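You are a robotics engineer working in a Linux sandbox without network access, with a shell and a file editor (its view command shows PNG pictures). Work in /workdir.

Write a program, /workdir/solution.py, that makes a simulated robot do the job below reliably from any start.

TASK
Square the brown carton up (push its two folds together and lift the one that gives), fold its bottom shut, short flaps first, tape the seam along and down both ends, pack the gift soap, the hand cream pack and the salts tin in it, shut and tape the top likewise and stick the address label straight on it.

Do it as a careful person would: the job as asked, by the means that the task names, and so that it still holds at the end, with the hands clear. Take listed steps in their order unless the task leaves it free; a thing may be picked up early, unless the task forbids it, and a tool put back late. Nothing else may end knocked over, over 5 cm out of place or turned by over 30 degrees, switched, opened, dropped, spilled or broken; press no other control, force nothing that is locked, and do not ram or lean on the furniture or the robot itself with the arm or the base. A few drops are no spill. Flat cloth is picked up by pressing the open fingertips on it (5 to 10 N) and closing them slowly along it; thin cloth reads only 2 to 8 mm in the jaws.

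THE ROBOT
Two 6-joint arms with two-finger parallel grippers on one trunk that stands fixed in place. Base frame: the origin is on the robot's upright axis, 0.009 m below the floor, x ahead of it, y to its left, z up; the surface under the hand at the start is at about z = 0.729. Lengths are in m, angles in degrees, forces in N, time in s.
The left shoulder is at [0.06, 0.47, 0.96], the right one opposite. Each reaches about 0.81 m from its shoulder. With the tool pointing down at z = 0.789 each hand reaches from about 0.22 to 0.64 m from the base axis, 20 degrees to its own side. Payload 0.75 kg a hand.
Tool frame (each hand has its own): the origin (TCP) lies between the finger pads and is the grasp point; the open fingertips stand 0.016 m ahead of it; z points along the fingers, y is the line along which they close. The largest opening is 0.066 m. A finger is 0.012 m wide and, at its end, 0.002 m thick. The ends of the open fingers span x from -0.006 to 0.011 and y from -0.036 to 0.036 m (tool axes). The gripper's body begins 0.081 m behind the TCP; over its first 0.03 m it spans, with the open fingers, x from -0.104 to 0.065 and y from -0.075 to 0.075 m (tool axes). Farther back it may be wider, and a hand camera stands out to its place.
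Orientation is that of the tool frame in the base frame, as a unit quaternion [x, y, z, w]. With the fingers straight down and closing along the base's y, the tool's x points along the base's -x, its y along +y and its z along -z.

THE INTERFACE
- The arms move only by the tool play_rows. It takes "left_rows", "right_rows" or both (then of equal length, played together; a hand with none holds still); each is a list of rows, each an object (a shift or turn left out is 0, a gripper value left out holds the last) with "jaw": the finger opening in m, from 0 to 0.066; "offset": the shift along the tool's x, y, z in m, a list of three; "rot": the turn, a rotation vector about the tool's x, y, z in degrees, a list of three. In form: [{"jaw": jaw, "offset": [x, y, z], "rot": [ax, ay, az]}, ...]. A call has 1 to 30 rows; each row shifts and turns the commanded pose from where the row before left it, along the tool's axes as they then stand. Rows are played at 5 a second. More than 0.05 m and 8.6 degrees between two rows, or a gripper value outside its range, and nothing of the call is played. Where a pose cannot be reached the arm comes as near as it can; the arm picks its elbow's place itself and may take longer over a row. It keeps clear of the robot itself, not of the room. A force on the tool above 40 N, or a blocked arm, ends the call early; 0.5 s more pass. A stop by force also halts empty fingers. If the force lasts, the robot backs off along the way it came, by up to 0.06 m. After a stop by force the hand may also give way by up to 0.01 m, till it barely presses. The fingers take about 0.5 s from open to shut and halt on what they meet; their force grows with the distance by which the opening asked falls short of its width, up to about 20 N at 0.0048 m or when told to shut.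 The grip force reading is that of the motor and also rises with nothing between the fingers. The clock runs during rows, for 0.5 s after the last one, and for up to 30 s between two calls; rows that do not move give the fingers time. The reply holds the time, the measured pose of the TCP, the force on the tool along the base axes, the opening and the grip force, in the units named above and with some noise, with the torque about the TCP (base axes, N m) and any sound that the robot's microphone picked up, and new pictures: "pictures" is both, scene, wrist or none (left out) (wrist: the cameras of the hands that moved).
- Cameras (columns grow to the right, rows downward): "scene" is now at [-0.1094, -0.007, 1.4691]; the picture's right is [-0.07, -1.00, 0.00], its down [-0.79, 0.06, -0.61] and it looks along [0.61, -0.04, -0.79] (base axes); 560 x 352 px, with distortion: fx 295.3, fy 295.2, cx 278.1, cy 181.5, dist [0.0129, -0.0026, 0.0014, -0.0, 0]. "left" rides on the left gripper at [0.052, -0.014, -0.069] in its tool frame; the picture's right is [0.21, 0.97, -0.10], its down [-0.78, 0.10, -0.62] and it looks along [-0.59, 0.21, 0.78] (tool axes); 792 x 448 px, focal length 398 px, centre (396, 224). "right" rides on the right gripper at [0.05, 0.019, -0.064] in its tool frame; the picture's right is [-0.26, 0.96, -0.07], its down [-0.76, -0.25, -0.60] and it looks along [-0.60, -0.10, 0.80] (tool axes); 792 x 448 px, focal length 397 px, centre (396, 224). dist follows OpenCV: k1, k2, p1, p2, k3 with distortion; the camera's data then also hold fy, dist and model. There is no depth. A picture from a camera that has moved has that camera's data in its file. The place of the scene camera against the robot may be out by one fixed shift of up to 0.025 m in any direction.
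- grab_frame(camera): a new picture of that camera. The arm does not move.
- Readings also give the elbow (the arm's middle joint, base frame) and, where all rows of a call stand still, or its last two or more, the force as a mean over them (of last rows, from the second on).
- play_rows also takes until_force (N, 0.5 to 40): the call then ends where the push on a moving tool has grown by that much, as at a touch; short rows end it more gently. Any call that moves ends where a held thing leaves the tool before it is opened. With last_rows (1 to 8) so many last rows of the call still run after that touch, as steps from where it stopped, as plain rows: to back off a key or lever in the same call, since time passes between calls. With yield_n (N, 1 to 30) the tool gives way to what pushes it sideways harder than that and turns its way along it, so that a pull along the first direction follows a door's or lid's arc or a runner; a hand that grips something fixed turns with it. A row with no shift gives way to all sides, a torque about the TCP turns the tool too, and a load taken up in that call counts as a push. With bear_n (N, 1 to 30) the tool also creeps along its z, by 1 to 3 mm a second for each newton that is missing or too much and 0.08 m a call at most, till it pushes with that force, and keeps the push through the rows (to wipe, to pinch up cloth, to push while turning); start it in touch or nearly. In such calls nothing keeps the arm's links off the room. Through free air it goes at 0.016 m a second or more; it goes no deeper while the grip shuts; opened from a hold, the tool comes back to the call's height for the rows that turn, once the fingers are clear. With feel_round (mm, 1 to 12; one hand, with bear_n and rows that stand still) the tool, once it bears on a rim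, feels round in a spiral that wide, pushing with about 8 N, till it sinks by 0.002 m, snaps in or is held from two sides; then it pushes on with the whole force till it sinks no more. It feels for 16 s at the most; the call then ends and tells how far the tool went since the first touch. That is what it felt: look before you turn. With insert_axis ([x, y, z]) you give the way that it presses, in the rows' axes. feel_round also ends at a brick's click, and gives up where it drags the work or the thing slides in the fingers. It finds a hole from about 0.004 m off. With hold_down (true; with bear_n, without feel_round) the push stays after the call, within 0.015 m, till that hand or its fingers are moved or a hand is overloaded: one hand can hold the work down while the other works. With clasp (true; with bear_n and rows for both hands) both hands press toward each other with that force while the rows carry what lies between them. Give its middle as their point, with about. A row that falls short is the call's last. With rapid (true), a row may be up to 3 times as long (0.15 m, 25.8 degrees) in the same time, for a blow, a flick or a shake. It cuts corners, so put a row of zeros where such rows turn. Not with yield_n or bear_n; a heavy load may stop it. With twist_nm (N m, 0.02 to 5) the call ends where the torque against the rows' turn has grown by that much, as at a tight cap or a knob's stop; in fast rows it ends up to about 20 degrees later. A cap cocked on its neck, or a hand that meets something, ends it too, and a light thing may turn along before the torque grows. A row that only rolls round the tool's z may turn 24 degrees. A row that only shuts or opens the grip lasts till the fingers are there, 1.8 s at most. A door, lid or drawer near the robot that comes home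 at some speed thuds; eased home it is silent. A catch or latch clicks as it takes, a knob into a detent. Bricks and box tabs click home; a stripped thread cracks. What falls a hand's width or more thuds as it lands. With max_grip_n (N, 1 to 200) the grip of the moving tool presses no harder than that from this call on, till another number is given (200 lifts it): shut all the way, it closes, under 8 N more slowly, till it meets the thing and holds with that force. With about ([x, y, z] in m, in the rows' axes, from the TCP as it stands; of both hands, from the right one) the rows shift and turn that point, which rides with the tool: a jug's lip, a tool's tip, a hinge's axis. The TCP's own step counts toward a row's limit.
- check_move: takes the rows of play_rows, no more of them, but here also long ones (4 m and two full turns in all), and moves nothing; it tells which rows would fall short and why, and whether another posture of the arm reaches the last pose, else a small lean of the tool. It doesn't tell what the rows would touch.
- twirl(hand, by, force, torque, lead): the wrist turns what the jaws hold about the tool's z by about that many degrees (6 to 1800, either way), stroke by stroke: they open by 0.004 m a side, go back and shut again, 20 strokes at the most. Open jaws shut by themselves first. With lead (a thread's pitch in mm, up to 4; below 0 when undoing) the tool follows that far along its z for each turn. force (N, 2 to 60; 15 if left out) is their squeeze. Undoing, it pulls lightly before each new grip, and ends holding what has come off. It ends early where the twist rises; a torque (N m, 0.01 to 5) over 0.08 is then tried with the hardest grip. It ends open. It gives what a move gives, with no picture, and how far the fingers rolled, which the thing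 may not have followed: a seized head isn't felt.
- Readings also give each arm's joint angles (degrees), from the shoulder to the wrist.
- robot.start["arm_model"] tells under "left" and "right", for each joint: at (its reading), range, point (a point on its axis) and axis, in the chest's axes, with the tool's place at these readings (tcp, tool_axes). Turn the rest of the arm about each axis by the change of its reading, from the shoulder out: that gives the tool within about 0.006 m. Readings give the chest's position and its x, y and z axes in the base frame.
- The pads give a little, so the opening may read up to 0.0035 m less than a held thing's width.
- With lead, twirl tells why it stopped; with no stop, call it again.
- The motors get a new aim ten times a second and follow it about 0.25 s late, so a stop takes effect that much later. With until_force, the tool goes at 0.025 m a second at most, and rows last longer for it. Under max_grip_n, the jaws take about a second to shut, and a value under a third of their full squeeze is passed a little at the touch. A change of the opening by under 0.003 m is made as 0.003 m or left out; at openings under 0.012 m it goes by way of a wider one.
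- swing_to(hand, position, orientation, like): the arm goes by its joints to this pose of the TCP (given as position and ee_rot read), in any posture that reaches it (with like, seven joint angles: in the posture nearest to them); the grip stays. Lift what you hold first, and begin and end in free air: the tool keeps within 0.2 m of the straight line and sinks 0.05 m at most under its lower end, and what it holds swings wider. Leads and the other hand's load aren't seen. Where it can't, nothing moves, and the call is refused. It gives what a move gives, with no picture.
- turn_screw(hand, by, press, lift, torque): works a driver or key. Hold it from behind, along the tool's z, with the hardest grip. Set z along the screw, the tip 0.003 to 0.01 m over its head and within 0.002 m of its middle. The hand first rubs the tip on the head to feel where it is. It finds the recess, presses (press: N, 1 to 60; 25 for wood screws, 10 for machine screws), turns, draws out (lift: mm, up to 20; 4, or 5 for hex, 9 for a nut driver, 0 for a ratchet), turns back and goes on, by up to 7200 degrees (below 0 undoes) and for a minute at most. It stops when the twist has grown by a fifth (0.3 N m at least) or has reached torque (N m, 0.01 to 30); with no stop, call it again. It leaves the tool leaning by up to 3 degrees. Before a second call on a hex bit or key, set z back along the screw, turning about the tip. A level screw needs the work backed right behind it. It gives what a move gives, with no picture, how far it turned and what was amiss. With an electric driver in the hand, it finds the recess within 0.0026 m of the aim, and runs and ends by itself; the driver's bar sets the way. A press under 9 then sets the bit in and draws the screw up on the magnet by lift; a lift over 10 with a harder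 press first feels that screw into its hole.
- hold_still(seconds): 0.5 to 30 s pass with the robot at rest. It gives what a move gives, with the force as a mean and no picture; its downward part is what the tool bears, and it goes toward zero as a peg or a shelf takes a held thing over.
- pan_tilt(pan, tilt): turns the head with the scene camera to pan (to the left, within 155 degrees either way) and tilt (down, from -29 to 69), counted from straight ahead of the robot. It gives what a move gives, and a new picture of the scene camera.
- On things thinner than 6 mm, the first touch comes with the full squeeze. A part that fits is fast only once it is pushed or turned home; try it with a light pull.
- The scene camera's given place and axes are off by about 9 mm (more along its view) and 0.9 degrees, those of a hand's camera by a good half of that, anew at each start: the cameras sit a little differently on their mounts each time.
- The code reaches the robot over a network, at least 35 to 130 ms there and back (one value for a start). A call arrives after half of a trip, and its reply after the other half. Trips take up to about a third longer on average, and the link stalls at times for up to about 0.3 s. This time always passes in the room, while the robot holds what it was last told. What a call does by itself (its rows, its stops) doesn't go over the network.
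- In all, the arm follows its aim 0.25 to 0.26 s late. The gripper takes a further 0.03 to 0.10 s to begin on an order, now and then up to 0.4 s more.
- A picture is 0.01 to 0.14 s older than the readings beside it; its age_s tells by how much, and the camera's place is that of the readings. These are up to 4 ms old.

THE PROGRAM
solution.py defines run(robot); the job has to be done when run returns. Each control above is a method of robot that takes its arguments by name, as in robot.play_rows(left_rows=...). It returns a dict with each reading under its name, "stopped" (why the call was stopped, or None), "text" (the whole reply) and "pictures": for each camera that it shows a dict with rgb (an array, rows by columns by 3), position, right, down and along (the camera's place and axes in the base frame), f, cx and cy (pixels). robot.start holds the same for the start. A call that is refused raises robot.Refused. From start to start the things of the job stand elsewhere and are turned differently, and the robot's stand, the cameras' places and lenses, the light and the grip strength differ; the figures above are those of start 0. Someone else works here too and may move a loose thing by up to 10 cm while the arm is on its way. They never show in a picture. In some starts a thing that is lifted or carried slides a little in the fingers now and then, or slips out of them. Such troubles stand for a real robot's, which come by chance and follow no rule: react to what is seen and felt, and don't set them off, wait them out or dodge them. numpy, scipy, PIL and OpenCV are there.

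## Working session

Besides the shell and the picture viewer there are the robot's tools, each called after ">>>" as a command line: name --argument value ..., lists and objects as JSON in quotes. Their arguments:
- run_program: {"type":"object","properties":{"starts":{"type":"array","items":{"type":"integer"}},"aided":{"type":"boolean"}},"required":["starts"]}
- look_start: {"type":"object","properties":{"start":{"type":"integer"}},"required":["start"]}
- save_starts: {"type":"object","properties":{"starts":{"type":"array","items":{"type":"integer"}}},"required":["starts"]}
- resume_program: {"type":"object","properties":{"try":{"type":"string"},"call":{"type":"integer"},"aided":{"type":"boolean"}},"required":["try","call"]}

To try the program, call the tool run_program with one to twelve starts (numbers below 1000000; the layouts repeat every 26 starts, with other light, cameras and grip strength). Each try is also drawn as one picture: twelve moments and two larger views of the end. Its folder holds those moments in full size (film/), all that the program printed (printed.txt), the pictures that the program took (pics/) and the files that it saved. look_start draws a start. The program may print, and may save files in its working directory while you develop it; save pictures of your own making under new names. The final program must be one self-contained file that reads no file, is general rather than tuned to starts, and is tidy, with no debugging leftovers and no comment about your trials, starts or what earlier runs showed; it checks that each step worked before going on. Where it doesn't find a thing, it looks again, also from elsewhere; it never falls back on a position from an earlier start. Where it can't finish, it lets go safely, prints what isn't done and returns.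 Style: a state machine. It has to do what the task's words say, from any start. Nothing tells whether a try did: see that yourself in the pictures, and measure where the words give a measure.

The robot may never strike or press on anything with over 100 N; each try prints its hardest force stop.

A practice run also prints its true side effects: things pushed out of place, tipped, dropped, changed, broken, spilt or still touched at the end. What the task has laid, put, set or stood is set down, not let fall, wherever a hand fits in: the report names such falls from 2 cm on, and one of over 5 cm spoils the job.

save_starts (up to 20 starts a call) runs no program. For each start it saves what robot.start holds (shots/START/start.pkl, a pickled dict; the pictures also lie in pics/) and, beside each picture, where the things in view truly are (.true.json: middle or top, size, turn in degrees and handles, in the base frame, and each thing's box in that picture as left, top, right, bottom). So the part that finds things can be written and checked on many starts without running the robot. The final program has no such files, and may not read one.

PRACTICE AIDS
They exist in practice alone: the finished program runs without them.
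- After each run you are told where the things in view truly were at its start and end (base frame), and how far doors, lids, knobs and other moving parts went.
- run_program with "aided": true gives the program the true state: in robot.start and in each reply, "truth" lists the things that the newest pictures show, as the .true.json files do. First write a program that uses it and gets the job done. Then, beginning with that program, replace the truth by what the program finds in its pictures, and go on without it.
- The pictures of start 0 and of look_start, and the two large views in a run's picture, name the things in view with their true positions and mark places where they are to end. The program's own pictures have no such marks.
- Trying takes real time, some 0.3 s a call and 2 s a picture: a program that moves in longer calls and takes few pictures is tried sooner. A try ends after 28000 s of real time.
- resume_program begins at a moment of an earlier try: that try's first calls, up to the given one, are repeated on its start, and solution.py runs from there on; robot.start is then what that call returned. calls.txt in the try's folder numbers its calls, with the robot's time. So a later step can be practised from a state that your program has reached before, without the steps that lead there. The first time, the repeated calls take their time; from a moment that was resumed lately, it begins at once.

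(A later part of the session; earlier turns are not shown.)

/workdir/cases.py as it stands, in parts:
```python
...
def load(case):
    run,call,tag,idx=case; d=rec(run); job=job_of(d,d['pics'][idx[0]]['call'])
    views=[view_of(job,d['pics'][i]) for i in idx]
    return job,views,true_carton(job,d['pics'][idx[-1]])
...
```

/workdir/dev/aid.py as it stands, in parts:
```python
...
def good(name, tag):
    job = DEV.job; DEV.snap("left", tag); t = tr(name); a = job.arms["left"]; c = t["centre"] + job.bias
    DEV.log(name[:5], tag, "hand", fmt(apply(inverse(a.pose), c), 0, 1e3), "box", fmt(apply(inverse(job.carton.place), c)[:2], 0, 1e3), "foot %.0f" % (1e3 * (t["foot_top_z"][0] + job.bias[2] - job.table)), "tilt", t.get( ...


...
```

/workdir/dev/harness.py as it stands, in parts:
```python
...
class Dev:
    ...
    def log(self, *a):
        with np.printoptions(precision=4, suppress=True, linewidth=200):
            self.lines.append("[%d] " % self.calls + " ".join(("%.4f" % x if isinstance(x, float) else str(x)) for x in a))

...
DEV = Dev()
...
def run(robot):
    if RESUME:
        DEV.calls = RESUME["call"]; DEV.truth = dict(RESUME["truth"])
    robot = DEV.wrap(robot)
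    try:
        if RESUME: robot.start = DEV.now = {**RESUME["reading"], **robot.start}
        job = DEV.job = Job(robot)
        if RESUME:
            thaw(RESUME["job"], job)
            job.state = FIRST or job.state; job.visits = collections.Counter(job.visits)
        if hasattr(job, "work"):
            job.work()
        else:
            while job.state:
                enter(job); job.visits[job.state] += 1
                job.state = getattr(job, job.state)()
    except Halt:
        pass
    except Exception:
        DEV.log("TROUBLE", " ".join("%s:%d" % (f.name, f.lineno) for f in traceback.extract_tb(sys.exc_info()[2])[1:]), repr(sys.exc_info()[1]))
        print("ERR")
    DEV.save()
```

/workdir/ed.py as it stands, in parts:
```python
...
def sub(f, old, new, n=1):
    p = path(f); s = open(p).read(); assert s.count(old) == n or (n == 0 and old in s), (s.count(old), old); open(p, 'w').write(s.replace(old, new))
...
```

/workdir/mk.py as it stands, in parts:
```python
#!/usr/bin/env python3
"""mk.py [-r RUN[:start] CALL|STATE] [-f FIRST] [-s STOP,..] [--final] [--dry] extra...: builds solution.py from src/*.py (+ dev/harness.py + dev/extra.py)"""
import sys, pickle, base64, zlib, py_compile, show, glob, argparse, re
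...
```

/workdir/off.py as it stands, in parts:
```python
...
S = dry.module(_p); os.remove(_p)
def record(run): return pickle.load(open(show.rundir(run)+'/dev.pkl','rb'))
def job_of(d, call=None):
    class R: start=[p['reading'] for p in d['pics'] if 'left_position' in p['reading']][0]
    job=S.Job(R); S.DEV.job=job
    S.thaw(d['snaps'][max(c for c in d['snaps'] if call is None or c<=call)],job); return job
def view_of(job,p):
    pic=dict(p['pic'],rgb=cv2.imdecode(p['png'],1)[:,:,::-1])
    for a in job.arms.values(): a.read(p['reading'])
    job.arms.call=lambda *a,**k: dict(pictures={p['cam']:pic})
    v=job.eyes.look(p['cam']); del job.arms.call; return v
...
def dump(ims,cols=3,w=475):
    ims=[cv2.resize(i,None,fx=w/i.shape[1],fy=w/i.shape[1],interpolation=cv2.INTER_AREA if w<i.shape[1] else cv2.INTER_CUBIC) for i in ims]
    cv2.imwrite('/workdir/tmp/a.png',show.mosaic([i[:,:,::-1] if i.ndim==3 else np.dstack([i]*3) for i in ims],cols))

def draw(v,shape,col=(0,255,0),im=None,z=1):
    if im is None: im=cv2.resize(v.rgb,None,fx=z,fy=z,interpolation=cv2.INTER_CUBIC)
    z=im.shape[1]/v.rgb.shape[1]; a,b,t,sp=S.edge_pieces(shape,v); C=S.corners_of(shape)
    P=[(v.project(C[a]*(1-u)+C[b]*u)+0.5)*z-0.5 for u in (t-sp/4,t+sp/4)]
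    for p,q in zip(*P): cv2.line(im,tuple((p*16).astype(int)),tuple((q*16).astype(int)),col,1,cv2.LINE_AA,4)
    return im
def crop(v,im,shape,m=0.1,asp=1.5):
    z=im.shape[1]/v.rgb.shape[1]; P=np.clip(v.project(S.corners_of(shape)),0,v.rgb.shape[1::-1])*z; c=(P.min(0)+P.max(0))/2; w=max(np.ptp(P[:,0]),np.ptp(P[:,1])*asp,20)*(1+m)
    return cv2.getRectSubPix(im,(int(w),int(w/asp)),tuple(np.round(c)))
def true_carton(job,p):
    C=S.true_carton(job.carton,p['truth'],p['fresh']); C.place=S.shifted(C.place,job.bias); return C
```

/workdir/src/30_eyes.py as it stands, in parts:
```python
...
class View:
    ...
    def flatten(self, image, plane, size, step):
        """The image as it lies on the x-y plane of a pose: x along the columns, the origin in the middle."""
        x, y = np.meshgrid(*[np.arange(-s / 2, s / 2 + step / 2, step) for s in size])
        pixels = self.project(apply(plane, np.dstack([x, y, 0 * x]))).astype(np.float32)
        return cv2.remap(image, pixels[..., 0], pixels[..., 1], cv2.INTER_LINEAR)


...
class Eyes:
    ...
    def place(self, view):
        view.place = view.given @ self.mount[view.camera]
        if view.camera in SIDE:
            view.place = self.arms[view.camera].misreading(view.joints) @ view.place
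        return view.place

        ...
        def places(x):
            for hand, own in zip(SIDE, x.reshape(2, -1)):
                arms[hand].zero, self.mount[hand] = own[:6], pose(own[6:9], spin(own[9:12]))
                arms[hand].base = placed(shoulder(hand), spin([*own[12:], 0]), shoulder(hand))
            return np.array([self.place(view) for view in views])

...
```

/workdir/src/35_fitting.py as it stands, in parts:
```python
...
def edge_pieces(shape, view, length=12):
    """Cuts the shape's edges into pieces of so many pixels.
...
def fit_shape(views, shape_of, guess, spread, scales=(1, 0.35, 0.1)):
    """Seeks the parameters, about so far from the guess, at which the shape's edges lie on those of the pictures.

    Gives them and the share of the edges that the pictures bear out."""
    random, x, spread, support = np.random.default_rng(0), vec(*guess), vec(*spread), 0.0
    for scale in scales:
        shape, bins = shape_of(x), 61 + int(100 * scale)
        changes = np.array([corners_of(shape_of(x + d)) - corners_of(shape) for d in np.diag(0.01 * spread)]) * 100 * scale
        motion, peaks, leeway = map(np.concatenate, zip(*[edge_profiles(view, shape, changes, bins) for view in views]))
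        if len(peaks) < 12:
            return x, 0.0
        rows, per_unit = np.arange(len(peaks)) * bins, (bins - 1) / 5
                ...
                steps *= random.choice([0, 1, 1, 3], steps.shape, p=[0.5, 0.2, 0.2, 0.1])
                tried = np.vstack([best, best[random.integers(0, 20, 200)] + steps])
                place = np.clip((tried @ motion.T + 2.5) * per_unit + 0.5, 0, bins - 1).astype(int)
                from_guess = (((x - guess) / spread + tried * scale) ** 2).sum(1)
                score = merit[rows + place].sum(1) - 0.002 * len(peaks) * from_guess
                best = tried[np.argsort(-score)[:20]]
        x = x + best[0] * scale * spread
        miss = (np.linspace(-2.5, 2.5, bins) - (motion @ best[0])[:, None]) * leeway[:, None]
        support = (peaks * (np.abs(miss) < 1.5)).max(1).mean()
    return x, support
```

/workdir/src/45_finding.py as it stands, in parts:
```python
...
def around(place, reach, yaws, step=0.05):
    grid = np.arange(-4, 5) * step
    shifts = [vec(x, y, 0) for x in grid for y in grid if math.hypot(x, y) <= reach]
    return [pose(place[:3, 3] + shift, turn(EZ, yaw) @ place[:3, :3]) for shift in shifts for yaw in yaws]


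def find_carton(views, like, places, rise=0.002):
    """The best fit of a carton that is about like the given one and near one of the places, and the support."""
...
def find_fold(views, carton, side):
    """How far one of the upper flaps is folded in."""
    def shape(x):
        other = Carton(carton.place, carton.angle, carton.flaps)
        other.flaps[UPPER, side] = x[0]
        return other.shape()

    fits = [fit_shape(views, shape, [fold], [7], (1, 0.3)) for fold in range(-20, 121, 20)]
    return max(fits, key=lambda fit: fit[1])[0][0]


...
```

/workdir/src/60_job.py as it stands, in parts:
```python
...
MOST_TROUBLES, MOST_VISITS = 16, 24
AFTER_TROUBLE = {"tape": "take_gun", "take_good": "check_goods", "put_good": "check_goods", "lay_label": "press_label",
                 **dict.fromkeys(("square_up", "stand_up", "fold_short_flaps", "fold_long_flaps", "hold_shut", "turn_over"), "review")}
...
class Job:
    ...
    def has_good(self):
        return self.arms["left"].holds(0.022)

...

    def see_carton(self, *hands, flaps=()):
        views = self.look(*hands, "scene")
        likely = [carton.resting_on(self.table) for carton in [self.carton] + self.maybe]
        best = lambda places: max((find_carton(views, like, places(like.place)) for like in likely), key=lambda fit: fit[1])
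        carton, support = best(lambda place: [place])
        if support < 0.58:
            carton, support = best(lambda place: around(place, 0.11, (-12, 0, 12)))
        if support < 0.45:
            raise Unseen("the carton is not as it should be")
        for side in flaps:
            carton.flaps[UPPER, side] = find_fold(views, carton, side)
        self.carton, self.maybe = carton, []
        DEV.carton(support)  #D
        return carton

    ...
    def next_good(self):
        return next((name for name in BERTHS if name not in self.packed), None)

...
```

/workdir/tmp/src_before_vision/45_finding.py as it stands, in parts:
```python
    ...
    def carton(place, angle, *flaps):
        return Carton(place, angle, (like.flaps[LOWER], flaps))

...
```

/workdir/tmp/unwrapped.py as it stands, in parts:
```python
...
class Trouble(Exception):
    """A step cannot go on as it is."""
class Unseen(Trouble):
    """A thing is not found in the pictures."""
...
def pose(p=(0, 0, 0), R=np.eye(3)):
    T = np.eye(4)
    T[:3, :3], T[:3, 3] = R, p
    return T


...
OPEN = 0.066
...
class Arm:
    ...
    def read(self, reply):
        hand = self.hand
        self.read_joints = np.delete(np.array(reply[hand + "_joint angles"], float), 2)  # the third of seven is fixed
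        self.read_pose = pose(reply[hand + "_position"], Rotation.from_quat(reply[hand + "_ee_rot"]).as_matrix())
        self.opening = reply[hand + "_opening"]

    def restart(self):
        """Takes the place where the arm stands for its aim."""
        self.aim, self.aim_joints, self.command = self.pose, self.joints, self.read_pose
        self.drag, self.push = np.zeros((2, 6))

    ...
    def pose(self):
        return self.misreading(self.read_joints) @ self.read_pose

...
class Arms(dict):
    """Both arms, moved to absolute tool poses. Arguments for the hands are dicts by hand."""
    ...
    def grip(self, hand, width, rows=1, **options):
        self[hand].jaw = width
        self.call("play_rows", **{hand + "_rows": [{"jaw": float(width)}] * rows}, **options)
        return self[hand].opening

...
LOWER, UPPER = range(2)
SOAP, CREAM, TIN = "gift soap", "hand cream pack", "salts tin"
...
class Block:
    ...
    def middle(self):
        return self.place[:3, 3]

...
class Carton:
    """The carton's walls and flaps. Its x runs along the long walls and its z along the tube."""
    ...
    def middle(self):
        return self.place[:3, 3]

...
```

View /workdir/tmp/a.png

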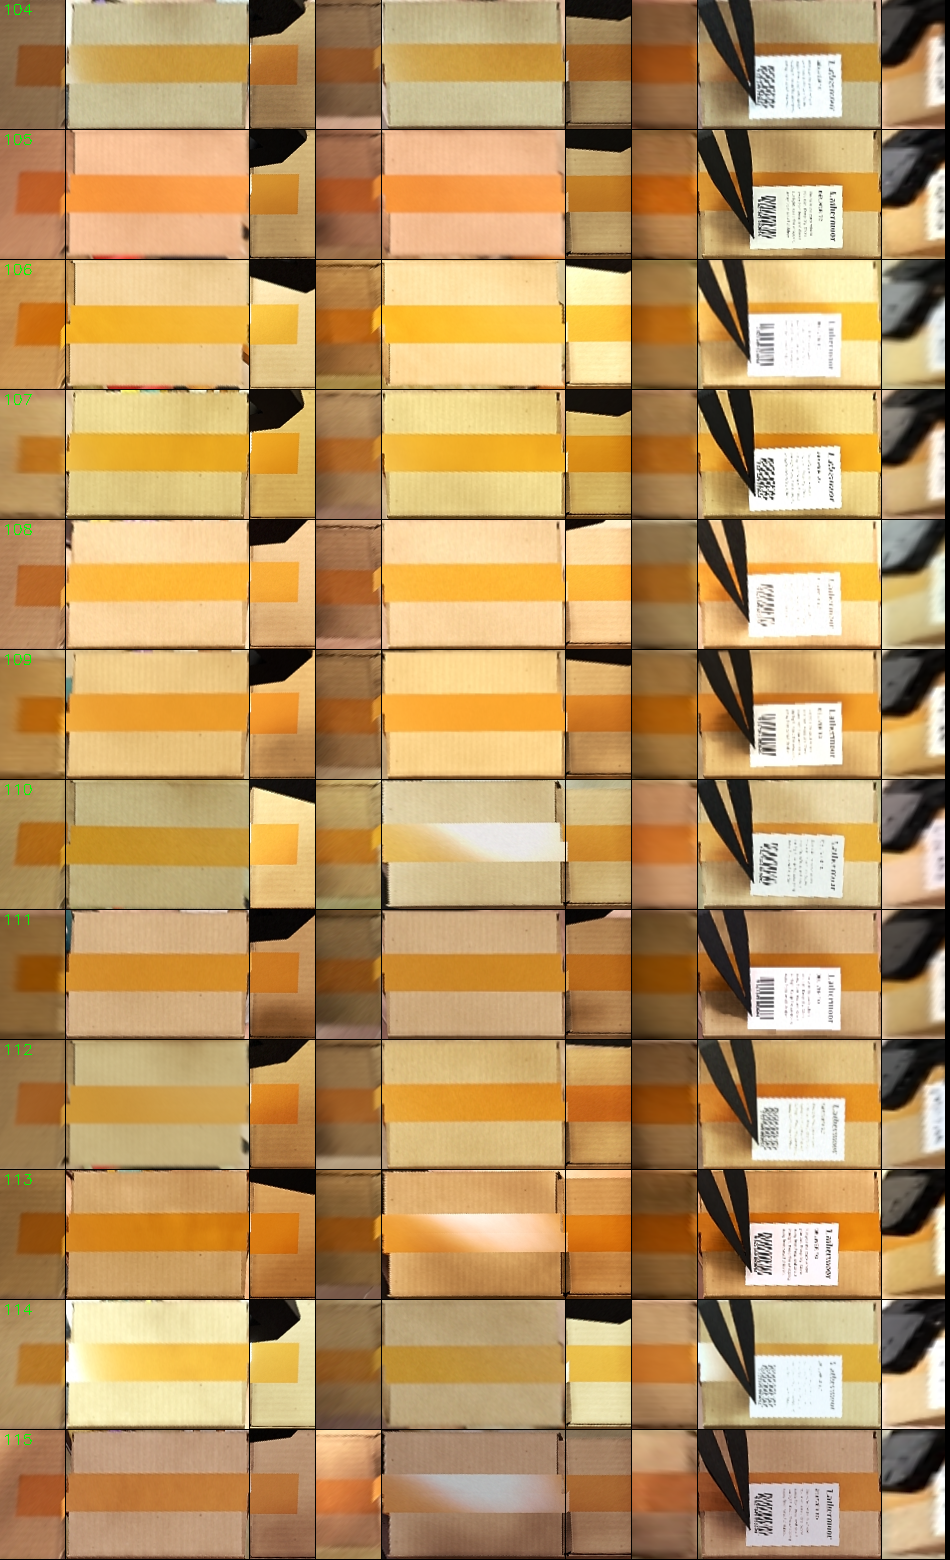

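```bash
cd /workdir && grep "==" runs/084_start111/log.txt | sed -n 5,14p | tr '\n' ' '; ./py - <<'E'
from off import *
ims=[]
for s in range(104,116):
    d=record('84:%d'%s)
    p=[p for p in d['pics'] if p['tag']=='check_goods'][0]; job=job_of(d,p['call']); v=view_of(job,p)
    ims.append(v.flatten(v.rgb,S.pose((*job.carton.middle[:2],job.table+0.04),job.carton.place[:3,:3]),(0.3,0.21),0.001)[::-1].copy())
    cv2.putText(ims[-1],str(s),(2,14),0,.5,(0,255,0),1)
dump(ims,4,280)
d=record('84:111')
import re
for c in re.findall(r'\[(\d+)\] == fold_',open('runs/084_start111/log.txt').read()): print(c,job_of(d,int(c)).carton.flaps[1])
E
```

```text
[87] == square_up t=126 [114] == review t=180 [118] == stand_up t=186 [126] == fold_short_flaps t=213 [156] == fold_short_flaps t=274 [185] == fold_short_flaps t=329 [214] == fold_long_flaps t=384 [248] == hold_shut t=444 [253] == take_gun t=455 [272] == tape t=477 126 [0. 0. 0. 0.]
156 [98.0325  0.4758 42.0503 -1.2097]
185 [91.2261  0.0852 51.4619 -1.2077]
214 [91.2361  0.036  92.0428 -1.254 ]
494 [-0.0061  0.723   1.8398  0.5263]
535 [84.2858 -0.0215 81.8714 -0.939 ]
```

View /workdir/tmp/a.png

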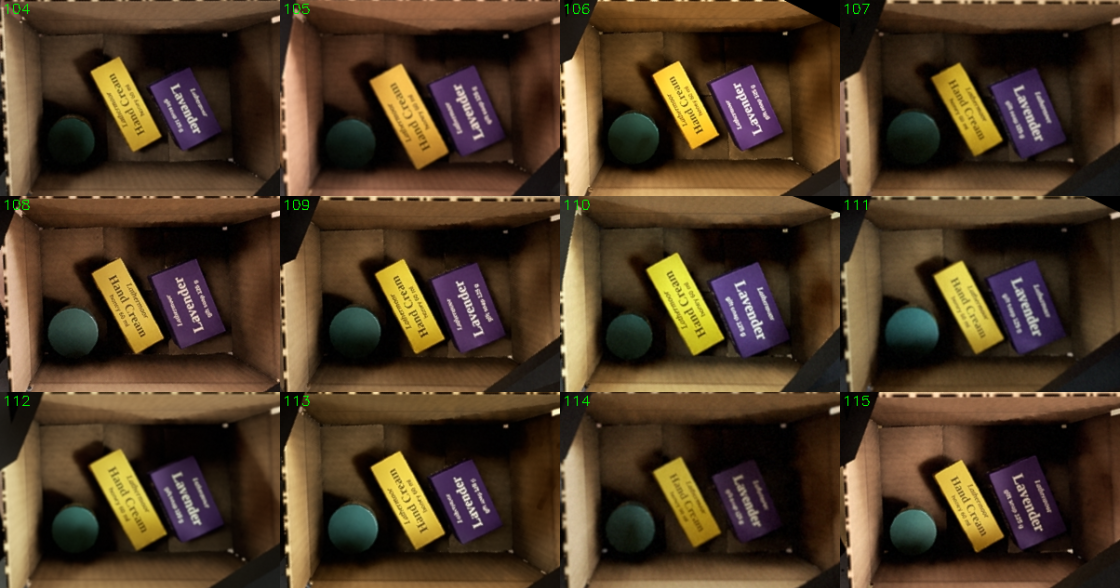

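```bash
cd /workdir && ./py - <<'E'
from off import *
ims=[]
d=record('84:111')
for c in (156,185,214):
    job=job_of(d,c)
    for p in d['pics']:
        if c-2<=p['call']<=c:
            v=view_of(job,p); sh=job.carton.shape(); ims.append(crop(v,draw(v,sh,z=3),sh,asp=1.2))
dump(ims,3,340)
E
```

```text
(no output)
```

View /workdir/tmp/a.png

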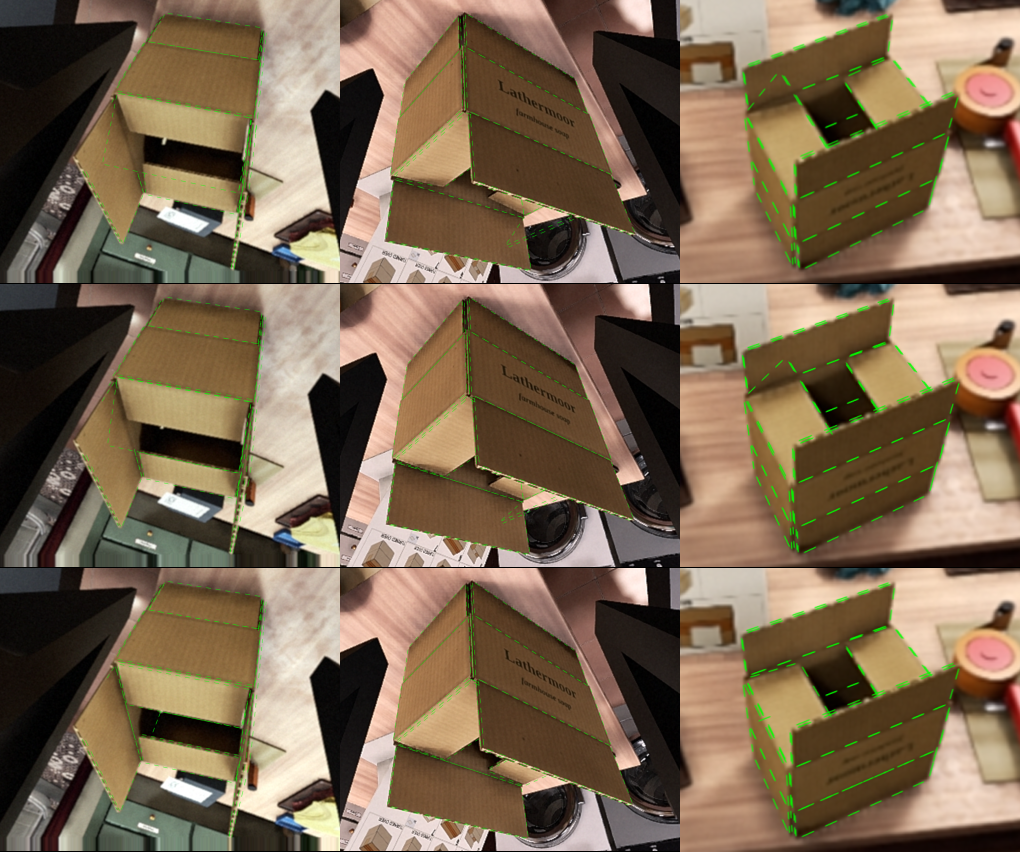

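```bash
cd /workdir && cat > tf.py <<'E'
from off import *
import glob, multiprocessing
def one(dn):
    d=pickle.load(open(dn+'/dev.pkl','rb')); P=d['pics']; out=[]
    for i in range(len(P)-2):
        a,b,c=P[i:i+3]
        if [p['cam'] for p in (a,b,c)]==['left','right','scene'] and c['call']-a['call']==2 and a['tag'] in ('fold_short_flaps','fold_long_flaps','check_tape','take_gun'):
            job=job_of(d,c['call']+1); V=[view_of(job,p) for p in (a,b,c)]; C=job.carton
            if V[1].place[2,3]<job.table+0.36: continue
            if c['fresh']: T=true_carton(job,c).flaps[1]
            else: T=np.where(C.flaps[1]>30,90,0)
            for side in ((S.LEFT,S.RIGHT) if C.shut else range(4)):
                out.append((dn[6:],c['call'],a['tag'],side,round(T[side]),round(S.find_fold(V,C,side))))
    return out
R=sum(multiprocessing.Pool(2).map(one,sorted(glob.glob('runs/08[134]_start*'))),[])
e=np.array([abs(r[4]-r[5]) for r in R]); print(len(R),np.percentile(e,[50,90,99]),(e>12).sum()); print(*[r for r,x in zip(R,e) if x>12][:14],sep='\n')
E
time ./py tf.py; ./py - <<'E'
from ed import *
sub(35,'''        support = (peaks * (np.abs(miss) < 1.5)).max(1).mean()
''','''        moving = motion.any(1)
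        support = (peaks * (np.abs(miss) < 1.5)).max(1) @ moving / max(1, moving.sum())
''')
sub(35,"Gives them and the share of the edges that the pictures bear out.","Gives them and the support: the share of the edges that depend on them which the pictures bear out.")
E
./py tf.py
```

```text
1400 [ 1.    9.   48.03] 65
('81_start20', 194, 'fold_long_flaps', 2, 92, 41)
('81_start20', 722, 'check_tape', 3, 90, 76)
('81_start20', 730, 'check_tape', 3, 90, 76)
('81_start20', 863, 'check_tape', 3, 90, 76)
('81_start53', 734, 'check_tape', 3, 90, 74)
('81_start54', 754, 'check_tape', 3, 90, 76)
('81_start55', 398, 'check_tape', 1, 90, 104)
('81_start55', 815, 'check_tape', 3, 90, 76)
('81_start59', 190, 'fold_long_flaps', 2, 91, 59)
('81_start60', 711, 'check_tape', 3, 90, 75)
('81_start62', 697, 'check_tape', 3, 90, 76)
('81_start65', 194, 'fold_long_flaps', 2, 93, 18)
('81_start65', 370, 'check_tape', 1, 90, 104)
('81_start65', 733, 'check_tape', 3, 90, 76)
Still running in the background as job /tmp/bash_jobs.1000/b6f24d0c598e (pid 15437).
real	8m50.026s
user	16m14.939s
sys	0m5.541s
```

```bash
tail -15 /tmp/bash_jobs.1000/b6f24d0c598e/stdout
```

```text
1400 [ 1.   11.   74.01] 122
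('81_start15', 312, 'fold_long_flaps', 2, 93, -28)
('81_start15', 344, 'take_gun', 3, 90, 54)
('81_start15', 352, 'take_gun', 3, 90, 54)
('81_start15', 477, 'check_tape', 1, 90, 104)
('81_start20', 352, 'check_tape', 1, 90, 104)
('81_start20', 722, 'check_tape', 3, 90, 104)
('81_start20', 730, 'check_tape', 1, 90, 109)
('81_start20', 730, 'check_tape', 3, 90, 76)
('81_start20', 863, 'check_tape', 3, 90, 104)
('81_start53', 364, 'check_tape', 1, 90, 104)
('81_start53', 734, 'check_tape', 1, 90, 54)
('81_start53', 734, 'check_tape', 3, 90, 74)
('81_start54', 388, 'check_tape', 1, 90, 105)
('81_start54', 754, 'check_tape', 1, 90, 23)
```

```bash
cd /workdir && ./py - <<'E'
from ed import *
sub(35,'''        moving = motion.any(1)
        support = (peaks * (np.abs(miss) < 1.5)).max(1) @ moving / max(1, moving.sum())
''','''        support = (peaks * (np.abs(miss) < 1.5)).max(1).mean()
''')
sub(35,"Gives them and the support: the share of the edges that depend on them which the pictures bear out.","Gives them and the support: the share of the edges that the pictures bear out.")
sub('tf.py','''                out.append((dn[6:],c['call'],a['tag'],side,round(T[side]),round(S.find_fold(V,C,side))))
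''','''                def shape(x):
                    o=S.Carton(C.place,C.angle,C.flaps); o.flaps[1,side]=x[0]; return o.shape()
                if T[side]<30 and (i+side)%3 or a['tag']=='take_gun' and i%2: continue
                F=[S.fit_shape(V,shape,[f],[7],(1,.3)) for f in range(-20,121,20)]
                out.append((dn[6:],c['call'],a['tag'],side,round(T[side]),np.array([(x[0],s,sum(len(S.edge_pieces(shape(x),v)[0]) for v in V)) for x,s in F])))
''')
s=open('tf.py').read(); open('tf.py','w').write(s[:s.index('e=np.array')]+"pickle.dump(R,open('tmp/tf.pkl','wb'))\n")
E
./py tf.py; ./py - <<'E'
import pickle,numpy as np
R=pickle.load(open('tmp/tf.pkl','rb')); print(len(R))
for name,f in [('mean',lambda A:A[:,1])]+[(k,lambda A,k=k:(A[:,1]-k)*A[:,2]) for k in (0.2,.3,.4,.5,.6)]:
    X=[(r[3]%2,r[4],r[5][f(r[5]).argmax(),0]) for r in R]
    print(name,[(nm,sum(1 for s,t,x in X if s==sd and (t>60)==sh),sum(1 for s,t,x in X if s==sd and (t>60)==sh and (x>68)!=sh)) for nm,sd,sh in (('short shut',0,1),('short open',0,0),('long shut',1,1),('long open',1,0))])
E
```

```text
811
mean [('short shut', 392, 18), ('short open', 68, 0), ('long shut', 226, 0), ('long open', 125, 0)]
0.2 [('short shut', 392, 44), ('short open', 68, 0), ('long shut', 226, 26), ('long open', 125, 0)]
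0.3 [('short shut', 392, 32), ('short open', 68, 0), ('long shut', 226, 17), ('long open', 125, 0)]
0.4 [('short shut', 392, 21), ('short open', 68, 0), ('long shut', 226, 8), ('long open', 125, 0)]
0.5 [('short shut', 392, 16), ('short open', 68, 0), ('long shut', 226, 4), ('long open', 125, 0)]
0.6 [('short shut', 392, 17), ('short open', 68, 0), ('long shut', 226, 0), ('long open', 125, 0)]
```

```bash
cd /workdir && ./py - <<'E'
import pickle,numpy as np
R=pickle.load(open('tmp/tf.pkl','rb'))
def m(A): 
    k=A[:,0]>68; return A[k,1].max()-A[~k,1].max()
for nm,sd,sh in (('short shut',0,1),('short open',0,0),('long shut',1,1),('long open',1,0)):
    print(nm,np.percentile([m(r[5]) for r in R if r[3]%2==sd and (r[4]>60)==sh],[0,1,5,50,95,99,100]).round(3))
print([(r[0][8:],r[2][5:9],r[3],r[4],round(float(m(r[5])),3)) for r in R if r[4]>60 and m(r[5])<0])
E
```

```text
short shut [-0.02  -0.01   0.001  0.03   0.056  0.068  0.072]
short open [-0.091 -0.09  -0.087 -0.061 -0.023 -0.019 -0.017]
long shut [0.004 0.007 0.02  0.077 0.155 0.164 0.179]
long open [-0.143 -0.128 -0.114 -0.079 -0.032 -0.024 -0.016]
[('20', 'long', 2, 92, -0.002), ('59', 'long', 2, 91, -0.0), ('65', 'long', 2, 93, -0.004), ('19', 'long', 2, 93, -0.008), ('21', 'long', 2, 91, -0.002), ('22', 'long', 2, 94, -0.009), ('104', 'long', 2, 90, -0.002), ('105', 'long', 2, 90, -0.001), ('106', 'long', 2, 90, -0.004), ('108', 'long', 2, 90, -0.011), ('109', 'long', 2, 90, -0.002), ('111', 'shor', 2, 90, -0.001), ('111', 'shor', 2, 90, -0.011), ('111', 'shor', 2, 90, -0.0), ('111', 'long', 2, 90, -0.009), ('112', 'long', 2, 90, -0.01), ('113', 'long', 2, 90, -0.013), ('115', 'long', 2, 90, -0.02)]
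```

```bash
cd /workdir && ./py - <<'E'
from ed import *
sub(45,'''    return max(fits, key=lambda fit: fit[1])[0][0]
''','''    return max(fits, key=lambda fit: fit[1] + 0.014 * (abs(fit[0][0] - carton.flaps[UPPER, side]) < 20))[0][0]
''')
sub(45,'"""How far one of the upper flaps is folded in."""','"""How far one of the upper flaps is folded in; in a near tie, about as far as it was thought to be."""')
sub('dev/harness.py','job.visits = collections.Counter(job.visits)','job.visits = collections.Counter(job.visits); job.misses = collections.Counter(job.misses)')
E
ls -d runs/082*; cut -c1-140 runs/082_start54/log.txt | tail -22; grep -l "TROUBLE" runs/07[6-9]_*/log.txt runs/08*/log.txt | while read f; do echo "$f $(grep -h TROUBLE $f | sed 's/.*Trouble(//' | cut -c1-50 | tr '\n' ';' | cut -c1-170)"; done
```

```text
runs/082_start14
runs/082_start15
runs/082_start17
runs/082_start42
runs/082_start54
runs/082_start55
[98] seen 420,-10,732 y87 t0 a2 err -1,-1,-1 -0,-0,0 0.64
[99] settled l p 443,154,754 e 0.8,0.5,1.6 r -0,-0,0 F -5,3,5 j65.8
[99] settled r p 410,-173,759 e 0.1,-1.0,0.3 r 0,-0,0 F -2,-2,6 j65.8
[101] touch 0.5,0.3 109
[103] settle r p 407,-170,757 e -2.7,-3.3,-1.5 r -1,0,-0 F -5,-4,1 j65.8
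[104] settle r p 411,-167,760 e 1.5,-0.1,1.7 r 0,-0,-0 F -7,-5,2 j65.8
[105] settled l p 441,150,753 e -1.6,1.7,0.3 r -0,0,-0 F -10,7,4 j65.8
[105] settled r p 410,-166,759 e -0.3,0.4,0.4 r 0,-0,-0 F -7,-6,2 j65.8
[107] a2 422,-4,731 y87 t0 a2 span 368
[109] a8 423,-4,737 y87 t0 a6 span 368
[111] a17 422,-4,750 y87 t0 a16 span 376
[113] a26 420,-9,762 y88 t0 a26 span 370
[115] a36 421,-14,775 y88 t0 a38 span 361
[117] a46 421,-23,785 y87 t0 a49 span 347
[119] a60 421,-35,795 y87 t0 a63 span 326
[121] a75 420,-51,803 y87 t1 a77 span 299
[123] a95 418,-64,805 y87 t1 a96 span 257
[125] a100 415,-134,773 y87 t0 a36 span 247
[128] alone 415,-134,773 y87 t0 a36
[130] over 415,-134,773 y87 t0 a36
[130]  r p 413,-41,854 e -4.7,2.7,-2.7 r 0,1,1 F -14,-19,-0 j65.8
[132] == review t=193
runs/077_start4/log.txt 'stopped in row 5 (right hand): the held thing lef;
runs/079_start38/log.txt 'the fingers have not closed on the gift soap');
runs/079_start42/log.txt 'the carton does not open between the fingers');'right hand out of reach, approached as far as the;'the salts tin is not to be seen');'the salts tin is not to be seen');'
runs/081_start15/log.txt 'the carton does not open between the fingers');'the carton does not open between the fingers');'the carton does not open between the fingers');'stopped in row 6 (left ha
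runs/081_start54/log.txt 'the carton does not open between the fingers');
runs/081_start55/log.txt 'the carton does not open between the fingers');'stopped in row 3 (right hand): the force on the t;'stopped in row 7 (right hand): the held thing lef;'row 1 steps farther
runs/081_start58/log.txt 'stopped in row 6 (right hand): the held thing lef;'stopped in row 3 (right hand): the held thing lef;'the tape gun is not to be seen');'the tape gun is not to be seen');
runs/081_start59/log.txt 'it found no way there; nothing moved');'it found no way there; nothing moved');'it found no way there; nothing moved');'it found no way there; nothing moved');'the left 
```

```bash
cd /workdir && ./mk.py -r 82:54 review -s fold_long_flaps aid
```

```text
resume runs/082_start54 132
```

>>> resume_program --try "runs/082_start54" --call 132 --aided true

```text
start 54: the program ran to its end; ended at 352 s after 87 calls; force stops 0; side effects: none; picture: runs/085_start54/film.png
truly, at the start (base frame, m): gift soap middle [0.53, 0.278, 0.745], turned 168.0 degrees; brown carton inside top [0.395, 0.089, 0.803], turned -108.0 degrees; hand cream pack middle [0.46, 0.292, 0.745], turned -97.0 degrees; salts tin middle [0.393, 0.302, 0.751], turned -108.0 degrees; address label middle [0.436, -0.504, 0.808], turned -89.0 degrees; brown carton back wall middle [0.391, -0.067, 0.736], turned to 178.0 degrees (shut 90.0, open 0.0); brown carton back bottom flap middle [0.306, -0.04, 0.736], turned to 0.0 degrees (shut 90.0, open 0.0); brown carton back top flap middle [0.475, -0.095, 0.736], turned to 0.0 degrees (shut 90.0, open 0.0); brown carton left bottom flap middle [0.367, 0.135, 0.733], turned to 0.0 degrees (shut 90.0, open 0.0); brown carton front bottom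 flap middle [0.353, 0.103, 0.727], turned to 0.0 degrees (shut 90.0, open 0.0); brown carton left wall middle [0.448, 0.109, 0.733], turned to 2.0 degrees (shut 90.0, open 0.0); order tray middle [0.457, 0.289, 0.731], turned 82.0 degrees; brown carton front top flap middle [0.522, 0.048, 0.727], turned to 0.0 degrees (shut 90.0, open 0.0); brown carton left top flap middle [0.529, 0.082, 0.733], turned to 0.0 degrees (shut 90.0, open 0.0); red tape gun middle [0.428, -0.358, 0.762], turned 1.0 degrees; carton leaflet middle [0.73, 0.271, 0.857], turned -92.0 degrees
truly, at the end (base frame, m): brown carton middle [0.46, 0.006, 0.851], turned 118.0 degrees; gift soap middle [0.53, 0.278, 0.745], turned 168.0 degrees; brown carton inside top [0.392, -0.03, 0.896], turned 118.0 degrees; hand cream pack middle [0.46, 0.292, 0.745], turned -97.0 degrees; salts tin middle [0.393, 0.302, 0.751], turned -108.0 degrees; address label middle [0.436, -0.504, 0.808], turned -89.0 degrees; brown carton right bottom flap middle [0.355, 0.038, 0.894], turned to 96.6 degrees (shut 90.0, open 0.0); brown carton right wall middle [0.339, 0.072, 0.851], turned to 87.4 degrees (shut 90.0, open 0.0); brown carton back bottom flap middle [0.32, -0.06, 0.94], turned to -1.5 degrees (shut 90.0, open 0.0); brown carton left bottom flap middle [0.426, -0.092, 0.894], turned to 95.7 degrees (shut 90.0, open 0.0); brown carton left wall middle [0.442, -0.126, 0.851], turned to 87.4 degrees (shut 90.0, open 0.0); brown carton front bottom flap middle [0.46, 0.006, 0.94], turned to 0.1 degrees (shut 90.0, open 0.0); brown carton back wall middle [0.321, -0.06, 0.851], turned to 92.6 degrees (shut 90.0, open 0.0); red tape gun middle [0.428, -0.358, 0.762], turned 1.0 degrees; brown carton right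 top flap middle [0.339, 0.072, 0.766], turned to 0.1 degrees (shut 90.0, open 0.0); order tray middle [0.457, 0.289, 0.731], turned 82.0 degrees
truly, parts that move: brown carton back wall turns from 90 (shut) to 0 (open) degrees: 178 at the start, 45 to 178 on the way, 92.6 at the end; brown carton back bottom flap turns from 90 (shut) to 0 (open) degrees: 0 at the start, -3.5 to 1.2 on the way, -1.5 at the end; brown carton back top flap turns from 90 (shut) to 0 (open) degrees: 0 at the start, -0.2 to 0.9 on the way, 0.8 at the end; brown carton left bottom flap turns from 90 (shut) to 0 (open) degrees: 0 at the start, 0 to 144.8 on the way, 95.7 at the end; brown carton front bottom flap turns from 90 (shut) to 0 (open) degrees: 0 at the start, 0 to 0.1 on the way, 0.1 at the end; brown carton left wall turns from 90 (shut) to 0 (open) degrees: 2 at the start, 2 to 135 on the way, 87.4 at the end; brown carton front top flap turns from 90 (shut) to 0 (open) degrees: 0 at the start, 0 to 1.4 on the way, 0.5 at the end; brown carton left top flap turns from 90 (shut) to 0 (open) degrees: 0 at the start, 0 to 2.1 on the way, 1.3 at the end
```

```bash
cd /workdir && cut -c1-130 $(ls -d runs/* | tail -1)/log.txt | grep -v "settle " | head -40
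```

```text
[132] == review t=193
[136] seen 413,-138,774 y87 t0 a36 err -2,-0,0 -0,0,2 0.69
[136] == square_up t=198
[140] seen 413,-138,774 y87 t0 a36 err -2,-0,0 -0,-0,2 0.69
[146] seen 415,-139,774 y86 t0 a35 FLNR 1,-1,3,-2 err -0,-1,0 -1,-1,3 0.65
[148] settled l p 455,50,748 e -1.4,0.6,1.4 r 0,0,-0 F -13,13,5 j65.8
[148] settled r p 403,-286,841 e -1.5,0.6,-0.2 r 0,0,0 F -5,-3,3 j65.8
[151] settled l p 455,43,747 e -0.7,-1.2,0.5 r -0,0,-0 F -15,18,3 j65.8
[151] settled r p 404,-282,841 e -0.4,-0.2,-0.3 r -0,-0,-0 F -7,-3,2 j65.8
[153] a35 416,-134,774 y87 t0 a37 span 361
[155] a36 416,-134,775 y87 t0 a38 span 361
[157] a46 417,-137,785 y87 t0 a49 span 348
[159] a60 416,-146,796 y87 t0 a63 span 328
[161] a75 411,-159,806 y87 t2 a81 span 296
[163] a95 414,-164,810 y87 t4 a100 span 255
[165] a100 414,-155,806 y87 t3 a106 span 250
[168] alone 413,-160,801 y87 t0 a103
[170] over 416,-123,781 y87 t0 a135
[170]  r p 413,-144,859 e 0.1,1.7,2.4 r 1,-0,1 F -11,-12,10 j64.7
[172] == review t=256
[176] seen 407,-179,804 y88 t0 a94 err -2,0,-0 -0,-0,2 0.70
[176] == stand_up t=262
[181] pinch 417,-170,805 y89 t0 a91
[181]  r p 361,-172,883 e 1.4,-0.3,2.8 r -0,-0,-0 F -2,-7,6 j2.6
[186] == fold_short_flaps t=291
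[191] seen 395,-32,853 y-60 t0 a95 err -0,-2,1 -1,-1,1 0.72
[195] seen 395,-29,853 y-60 t0 a96 err -1,1,0 -0,0,1 0.69
[203] folded 393,-27,851 y-60 t0 a93 FLNR -0,0,87,-2
[203]  l p 347,49,903 e -0.9,0.7,2.1 r -1,-0,0 F -7,9,6 j66.0
[203]  r p 467,-165,890 e -0.5,1.3,3.5 r 0,0,-0 F -6,-4,2 j65.5
[211] folded 392,-28,851 y-60 t0 a93 FLNR 82,0,88,-2
[211]  l p 347,47,901 e -1.4,-0.5,0.3 r -0,-0,-0 F 1,-2,5 j66.0
[211]  r p 441,-112,908 e -1.0,0.5,6.9 r 0,-0,0 F 2,1,8 j66.0
[213] over 392,-29,851 y-60 t0 a92 FLNR 144,0,149,-2
[219] seen 390,-30,852 y-63 t0 a92 FLNR 97,1,98,-2 err -1,1,-0 -1,-0,1 0.65
[219] == fold_long_flaps t=352
```

```bash
cd /workdir && cat > dev/x_drop.py <<'E'


_move, _done = Arms.move, set()
def move(self, goals, **k):
    job = DEV.job; name = job.next_good()
    if job.has_good() and name not in _done and (job.state == "put_good") == (name == CREAM):
        _done.add(name); g = goals["left"]
        _move(self, {"left": {TIN: g[:2], SOAP: g[:2], CREAM: g[:3]}[name]}, **k)
        self.grip("left", OPEN, rows=2); self.grip("left", 0.0, rows=2); DEV.good(name, "DROPPED")
        for a in self.values(): a.restart()
        raise Trouble("injected")
    return _move(self, goals, **k)
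Arms.move = move
E
./mk.py -r 84:105 take_good -s take_gun aid x_drop
```

```text
resume runs/084_start105 369
```

```bash
cd /workdir && echo 'Job.bias = np.zeros(3)' >> dev/aid.py && ./mk.py -r 84:105 take_good -s take_gun aid x_drop
```

```text
resume runs/084_start105 369
```

>>> resume_program --try "runs/084_start105" --call 369 --aided true

```text
start 105: the program ran to its end; ended at 974 s after 234 calls; force stops 0; side effects: parcel back top is still touched; parcel front top is still touched; parcel cream was dropped, not set down; hand cream pack was let fall 9 cm into its place; picture: runs/086_start105/film.png
truly, at the start (base frame, m): gift soap middle [0.273, 0.364, 0.741], turned 58.0 degrees; brown carton inside top [0.375, 0.042, 0.799], turned -95.0 degrees; hand cream pack middle [0.344, 0.342, 0.744], turned -108.0 degrees; salts tin middle [0.418, 0.321, 0.748], turned 140.0 degrees; address label middle [0.447, -0.451, 0.804], turned -88.0 degrees; brown carton back bottom flap middle [0.319, -0.104, 0.731], turned to 0.0 degrees (shut 90.0, open 0.0); brown carton back wall middle [0.407, -0.111, 0.731], turned to 178.0 degrees (shut 90.0, open 0.0); brown carton front bottom flap middle [0.331, 0.045, 0.722], turned to 0.0 degrees (shut 90.0, open 0.0); brown carton left bottom flap middle [0.338, 0.08, 0.729], turned to 0.0 degrees (shut 90.0, open 0.0); brown carton left wall middle [0.422, 0.073, 0.729], turned to 2.0 degrees (shut 90.0, open 0.0); brown carton back top flap middle [0.496, -0.118, 0.731], turned to 0.0 degrees (shut 90.0, open 0.0); brown carton front top flap middle [0.508, 0.031, 0.722], turned to 0.0 degrees (shut 90.0, open 0.0); order tray middle [0.355, 0.344, 0.726], turned -114.0 degrees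; brown carton left top flap middle [0.507, 0.067, 0.729], turned to 0.0 degrees (shut 90.0, open 0.0); carton leaflet middle [0.697, 0.324, 0.853], turned -83.0 degrees; red tape gun middle [0.436, -0.306, 0.757], turned 2.0 degrees
truly, at the end (base frame, m): brown carton middle [0.428, 0.05, 0.773], turned -26.0 degrees; hand cream pack middle [0.385, -0.033, 0.744], turned 93.0 degrees; address label middle [0.447, -0.451, 0.804], turned -88.0 degrees; brown carton left top flap middle [0.331, 0.014, 0.82], turned to 90.0 degrees (shut 90.0, open 0.0); brown carton left wall middle [0.297, 0.029, 0.773], turned to 87.4 degrees (shut 90.0, open 0.0); brown carton front top flap middle [0.411, 0.016, 0.824], turned to 89.7 degrees (shut 90.0, open 0.0); brown carton back top flap middle [0.383, -0.056, 0.823], turned to 90.3 degrees (shut 90.0, open 0.0); brown carton back wall middle [0.366, -0.09, 0.773], turned to 92.6 degrees (shut 90.0, open 0.0); brown carton right top flap middle [0.462, -0.054, 0.82], turned to 90.0 degrees (shut 90.0, open 0.0); brown carton right wall middle [0.497, -0.069, 0.773], turned to 87.4 degrees (shut 90.0, open 0.0); red tape gun middle [0.434, -0.305, 0.757], turned 2.0 degrees; tape board middle [0.44, -0.381, 0.724], turned -88.0 degrees; order tray middle [0.355, 0.344, 0.726], turned -114.0 degrees; label feeder middle [0.473, -0.45, 0.766], turned -88.0 degrees
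truly, parts that move: brown carton back bottom flap turns from 90 (shut) to 0 (open) degrees: 0 at the start, -4.8 to 90.3 on the way, 90 at the end; brown carton back wall turns from 90 (shut) to 0 (open) degrees: 178 at the start, 45 to 178 on the way, 92.6 at the end; brown carton front bottom flap turns from 90 (shut) to 0 (open) degrees: 0 at the start, 0 to 90.3 on the way, 90 at the end; brown carton left bottom flap turns from 90 (shut) to 0 (open) degrees: 0 at the start, 0 to 145.4 on the way, 89.8 at the end; brown carton left wall turns from 90 (shut) to 0 (open) degrees: 2 at the start, 2 to 135 on the way, 87.4 at the end; brown carton back top flap turns from 90 (shut) to 0 (open) degrees: 0 at the start, -1.1 to 90.3 on the way, 90.3 at the end; brown carton front top flap turns from 90 (shut) to 0 (open) degrees: 0 at the start, -0.4 to 89.7 on the way, 89.7 at the end; brown carton left top flap turns from 90 (shut) to 0 (open) degrees: 0 at the start, 0 to 126.5 on the way, 90 at the end
take_good: injected
take_good: injected
put_good: injected
```

```bash
cd /workdir && cut -c1-130 $(ls -d runs/* | tail -1)/log.txt | grep "==\|TROU\|DROP\|inside\|left hand\|STOP\|heard\|shift" | head -60
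```

```text
[369] == take_good t=546
[381] shift -0.7,-0.5,-0.8 0.95
[388] salts DROPPED hand 47,-3,100 box -106,300 foot 3 tilt 0 j0.0
[388] TROUBLE take_good:1742 move:2160 Trouble('injected')
[395] == check_goods t=592
[398] inside salts tin 0.00
[398] inside gift soap 0.00
[398] inside hand cream pack 0.00
[398] == take_good t=603
[409] shift -0.9,0.1,0.2 0.95
[413] == put_good t=634
[428] salts left hand 102,-32,179 box -69,-39 foot 6 tilt 0 j63.5
[428] == take_good t=654
[439] shift -0.6,0.4,-0.3 0.91
[446] gift  DROPPED hand 44,-5,90 box -249,288 foot 3 tilt 0 j0.0
[446] TROUBLE take_good:1742 move:2160 Trouble('injected')
[453] == check_goods t=698
[456] inside salts tin 0.37
[456] inside gift soap 0.00
[456] inside hand cream pack 0.00
[456] == take_good t=708
[467] shift -0.4,-0.0,-0.1 0.91
[471] == put_good t=738
[486] gift  left hand 80,20,182 box 46,-10 foot 6 tilt 0 j65.0
[486] == take_good t=760
[496] shift -1.1,1.1,0.4 0.92
[500] == put_good t=784
[507] heard thud
[509] hand  DROPPED hand 45,4,101 box -6,-16 foot 2 tilt 3 j0.0
[509] TROUBLE put_good:1763 move:2160 Trouble('injected')
[516] == check_goods t=816
[518] inside salts tin 0.37
[518] inside gift soap 0.51
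[518] inside hand cream pack 0.79
[518] == fold_short_flaps t=822
[560] == fold_long_flaps t=905
[597] == hold_shut t=963
[603] == take_gun t=974
```

```bash
cd /workdir && ./py - <<'E'
from ed import *
sub(60,'''        best = lambda places: max((find_carton(views, like, places(like.place)) for like in likely), key=lambda fit: fit[1])
        carton, support = best(lambda place: [place])
        if support < 0.58:
            carton, support = best(lambda place: around(place, 0.11, (-12, 0, 12)))
        if support < 0.45:
            raise Unseen("the carton is not as it should be")
''','''        for reach, yaws, enough in ((0, [0], 0.58), (0.11, (-12, 0, 12), 0.49), (0.11, range(-60, 61, 12), 0.45)):
            fits = [find_carton(views, like, around(like.place, reach, yaws)) for like in likely]
            carton, support = max(fits, key=lambda fit: fit[1])
            if support >= enough:
                break
        else:
            raise Unseen("the carton is not as it should be")
''')
sub(60,'''    def see_carton(self, *hands, flaps=()):
''','''    def see_carton(self, *hands, flaps=()):
        """Seeks the carton where it is expected, then ever more widely, and measures the named upper flaps."""
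''')
E
cat > dev/x_drop2.py <<'E'


_move, _todo = Arms.move, [3, 6]
def move(self, goals, **k):
    job = DEV.job
    if job.state == "stand_up" and _todo and len(goals.get("right", [])) == 9:
        _move(self, {"right": goals["right"][:_todo.pop(0)]}, **k)
        self.grip("right", 0.03, rows=4); DEV.st("DROPPED")
        for a in self.values(): a.restart()
        raise Trouble("injected")
    return _move(self, goals, **k)
Arms.move = move
E
./mk.py -r 84:105 stand_up -s fold_long_flaps aid x_drop2
```

```text
resume runs/084_start105 124
```

>>> resume_program --try "runs/084_start105" --call 124 --aided true

```text
start 105: the program ran to its end; ended at 360 s after 51 calls; force stops 0; side effects: none; picture: runs/087_start105/film.png
truly, at the start (base frame, m): gift soap middle [0.273, 0.364, 0.741], turned 58.0 degrees; brown carton inside top [0.375, 0.042, 0.799], turned -95.0 degrees; hand cream pack middle [0.344, 0.342, 0.744], turned -108.0 degrees; salts tin middle [0.418, 0.321, 0.748], turned 140.0 degrees; address label middle [0.447, -0.451, 0.804], turned -88.0 degrees; brown carton back bottom flap middle [0.319, -0.104, 0.731], turned to 0.0 degrees (shut 90.0, open 0.0); brown carton back wall middle [0.407, -0.111, 0.731], turned to 178.0 degrees (shut 90.0, open 0.0); brown carton front bottom flap middle [0.331, 0.045, 0.722], turned to 0.0 degrees (shut 90.0, open 0.0); brown carton left bottom flap middle [0.338, 0.08, 0.729], turned to 0.0 degrees (shut 90.0, open 0.0); brown carton left wall middle [0.422, 0.073, 0.729], turned to 2.0 degrees (shut 90.0, open 0.0); brown carton back top flap middle [0.496, -0.118, 0.731], turned to 0.0 degrees (shut 90.0, open 0.0); brown carton front top flap middle [0.508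, 0.031, 0.722], turned to 0.0 degrees (shut 90.0, open 0.0); order tray middle [0.355, 0.344, 0.726], turned -114.0 degrees; brown carton left top flap middle [0.507, 0.067, 0.729], turned to 0.0 degrees (shut 90.0, open 0.0); carton leaflet middle [0.697, 0.324, 0.853], turned -83.0 degrees; red tape gun middle [0.436, -0.306, 0.757], turned 2.0 degrees
truly, at the end (base frame, m): brown carton middle [0.352, -0.233, 0.876], turned -166.0 degrees; gift soap middle [0.273, 0.364, 0.741], turned 58.0 degrees; brown carton inside top [0.359, -0.308, 0.923], turned -166.0 degrees; hand cream pack middle [0.344, 0.342, 0.744], turned -108.0 degrees; salts tin middle [0.418, 0.321, 0.748], turned 140.0 degrees; address label middle [0.447, -0.451, 0.804], turned -88.0 degrees; brown carton back bottom flap middle [0.335, -0.387, 0.962], turned to 0.9 degrees (shut 90.0, open 0.0); brown carton right bottom flap middle [0.228, -0.336, 0.933], turned to -0.0 degrees (shut 90.0, open 0.0); brown carton front bottom flap middle [0.331, -0.234, 0.962], turned to 0.0 degrees (shut 90.0, open 0.0); brown carton left bottom flap middle [0.439, -0.285, 0.985], turned to -0.0 degrees (shut 90.0, open 0.0); brown carton back wall middle [0.356, -0.387, 0.876], turned to 102.8 degrees (shut 90.0, open 0.0); brown carton right wall middle [0.248, -0.336, 0.85], turned to 77.2 degrees (shut 90.0, open 0.0); brown carton left wall middle [0.46, -0.284, 0.902], turned to 77.2 degrees (shut 90.0, open 0.0); brown carton back top flap middle [0.377, -0.386, 0.79], turned to 0.1 degrees (shut 90.0, open 0.0); brown carton right top flap middle [0.268, -0.336, 0.768], turned to -0.3 degrees (shut 90.0, open 0.0); brown carton front top flap middle [0.373, -0.234, 0.79], turned to 1.2 degrees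 (shut 90.0, open 0.0)
truly, parts that move: brown carton back bottom flap turns from 90 (shut) to 0 (open) degrees: 0 at the start, -1.3 to 1.6 on the way, 0.9 at the end; brown carton back wall turns from 90 (shut) to 0 (open) degrees: 178 at the start, 45 to 178 on the way, 102.8 at the end; brown carton front bottom flap turns from 90 (shut) to 0 (open) degrees: 0 at the start, 0 to 0 on the way, 0 at the end; brown carton left bottom flap turns from 90 (shut) to 0 (open) degrees: 0 at the start, 0 to 0 on the way, -0 at the end; brown carton left wall turns from 90 (shut) to 0 (open) degrees: 2 at the start, 2 to 135 on the way, 77.2 at the end; brown carton back top flap turns from 90 (shut) to 0 (open) degrees: 0 at the start, 0 to 0.1 on the way, 0.1 at the end; brown carton front top flap turns from 90 (shut) to 0 (open) degrees: 0 at the start, 0 to 1.3 on the way, 1.2 at the end; brown carton left top flap turns from 90 (shut) to 0 (open) degrees: 0 at the start, 0 to 2.2 on the way, 0.1 at the end
stand_up: injected
review: the carton is not as it should be
review: the carton is not as it should be
review: the carton is not as it should be
review: the carton is not as it should be
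```

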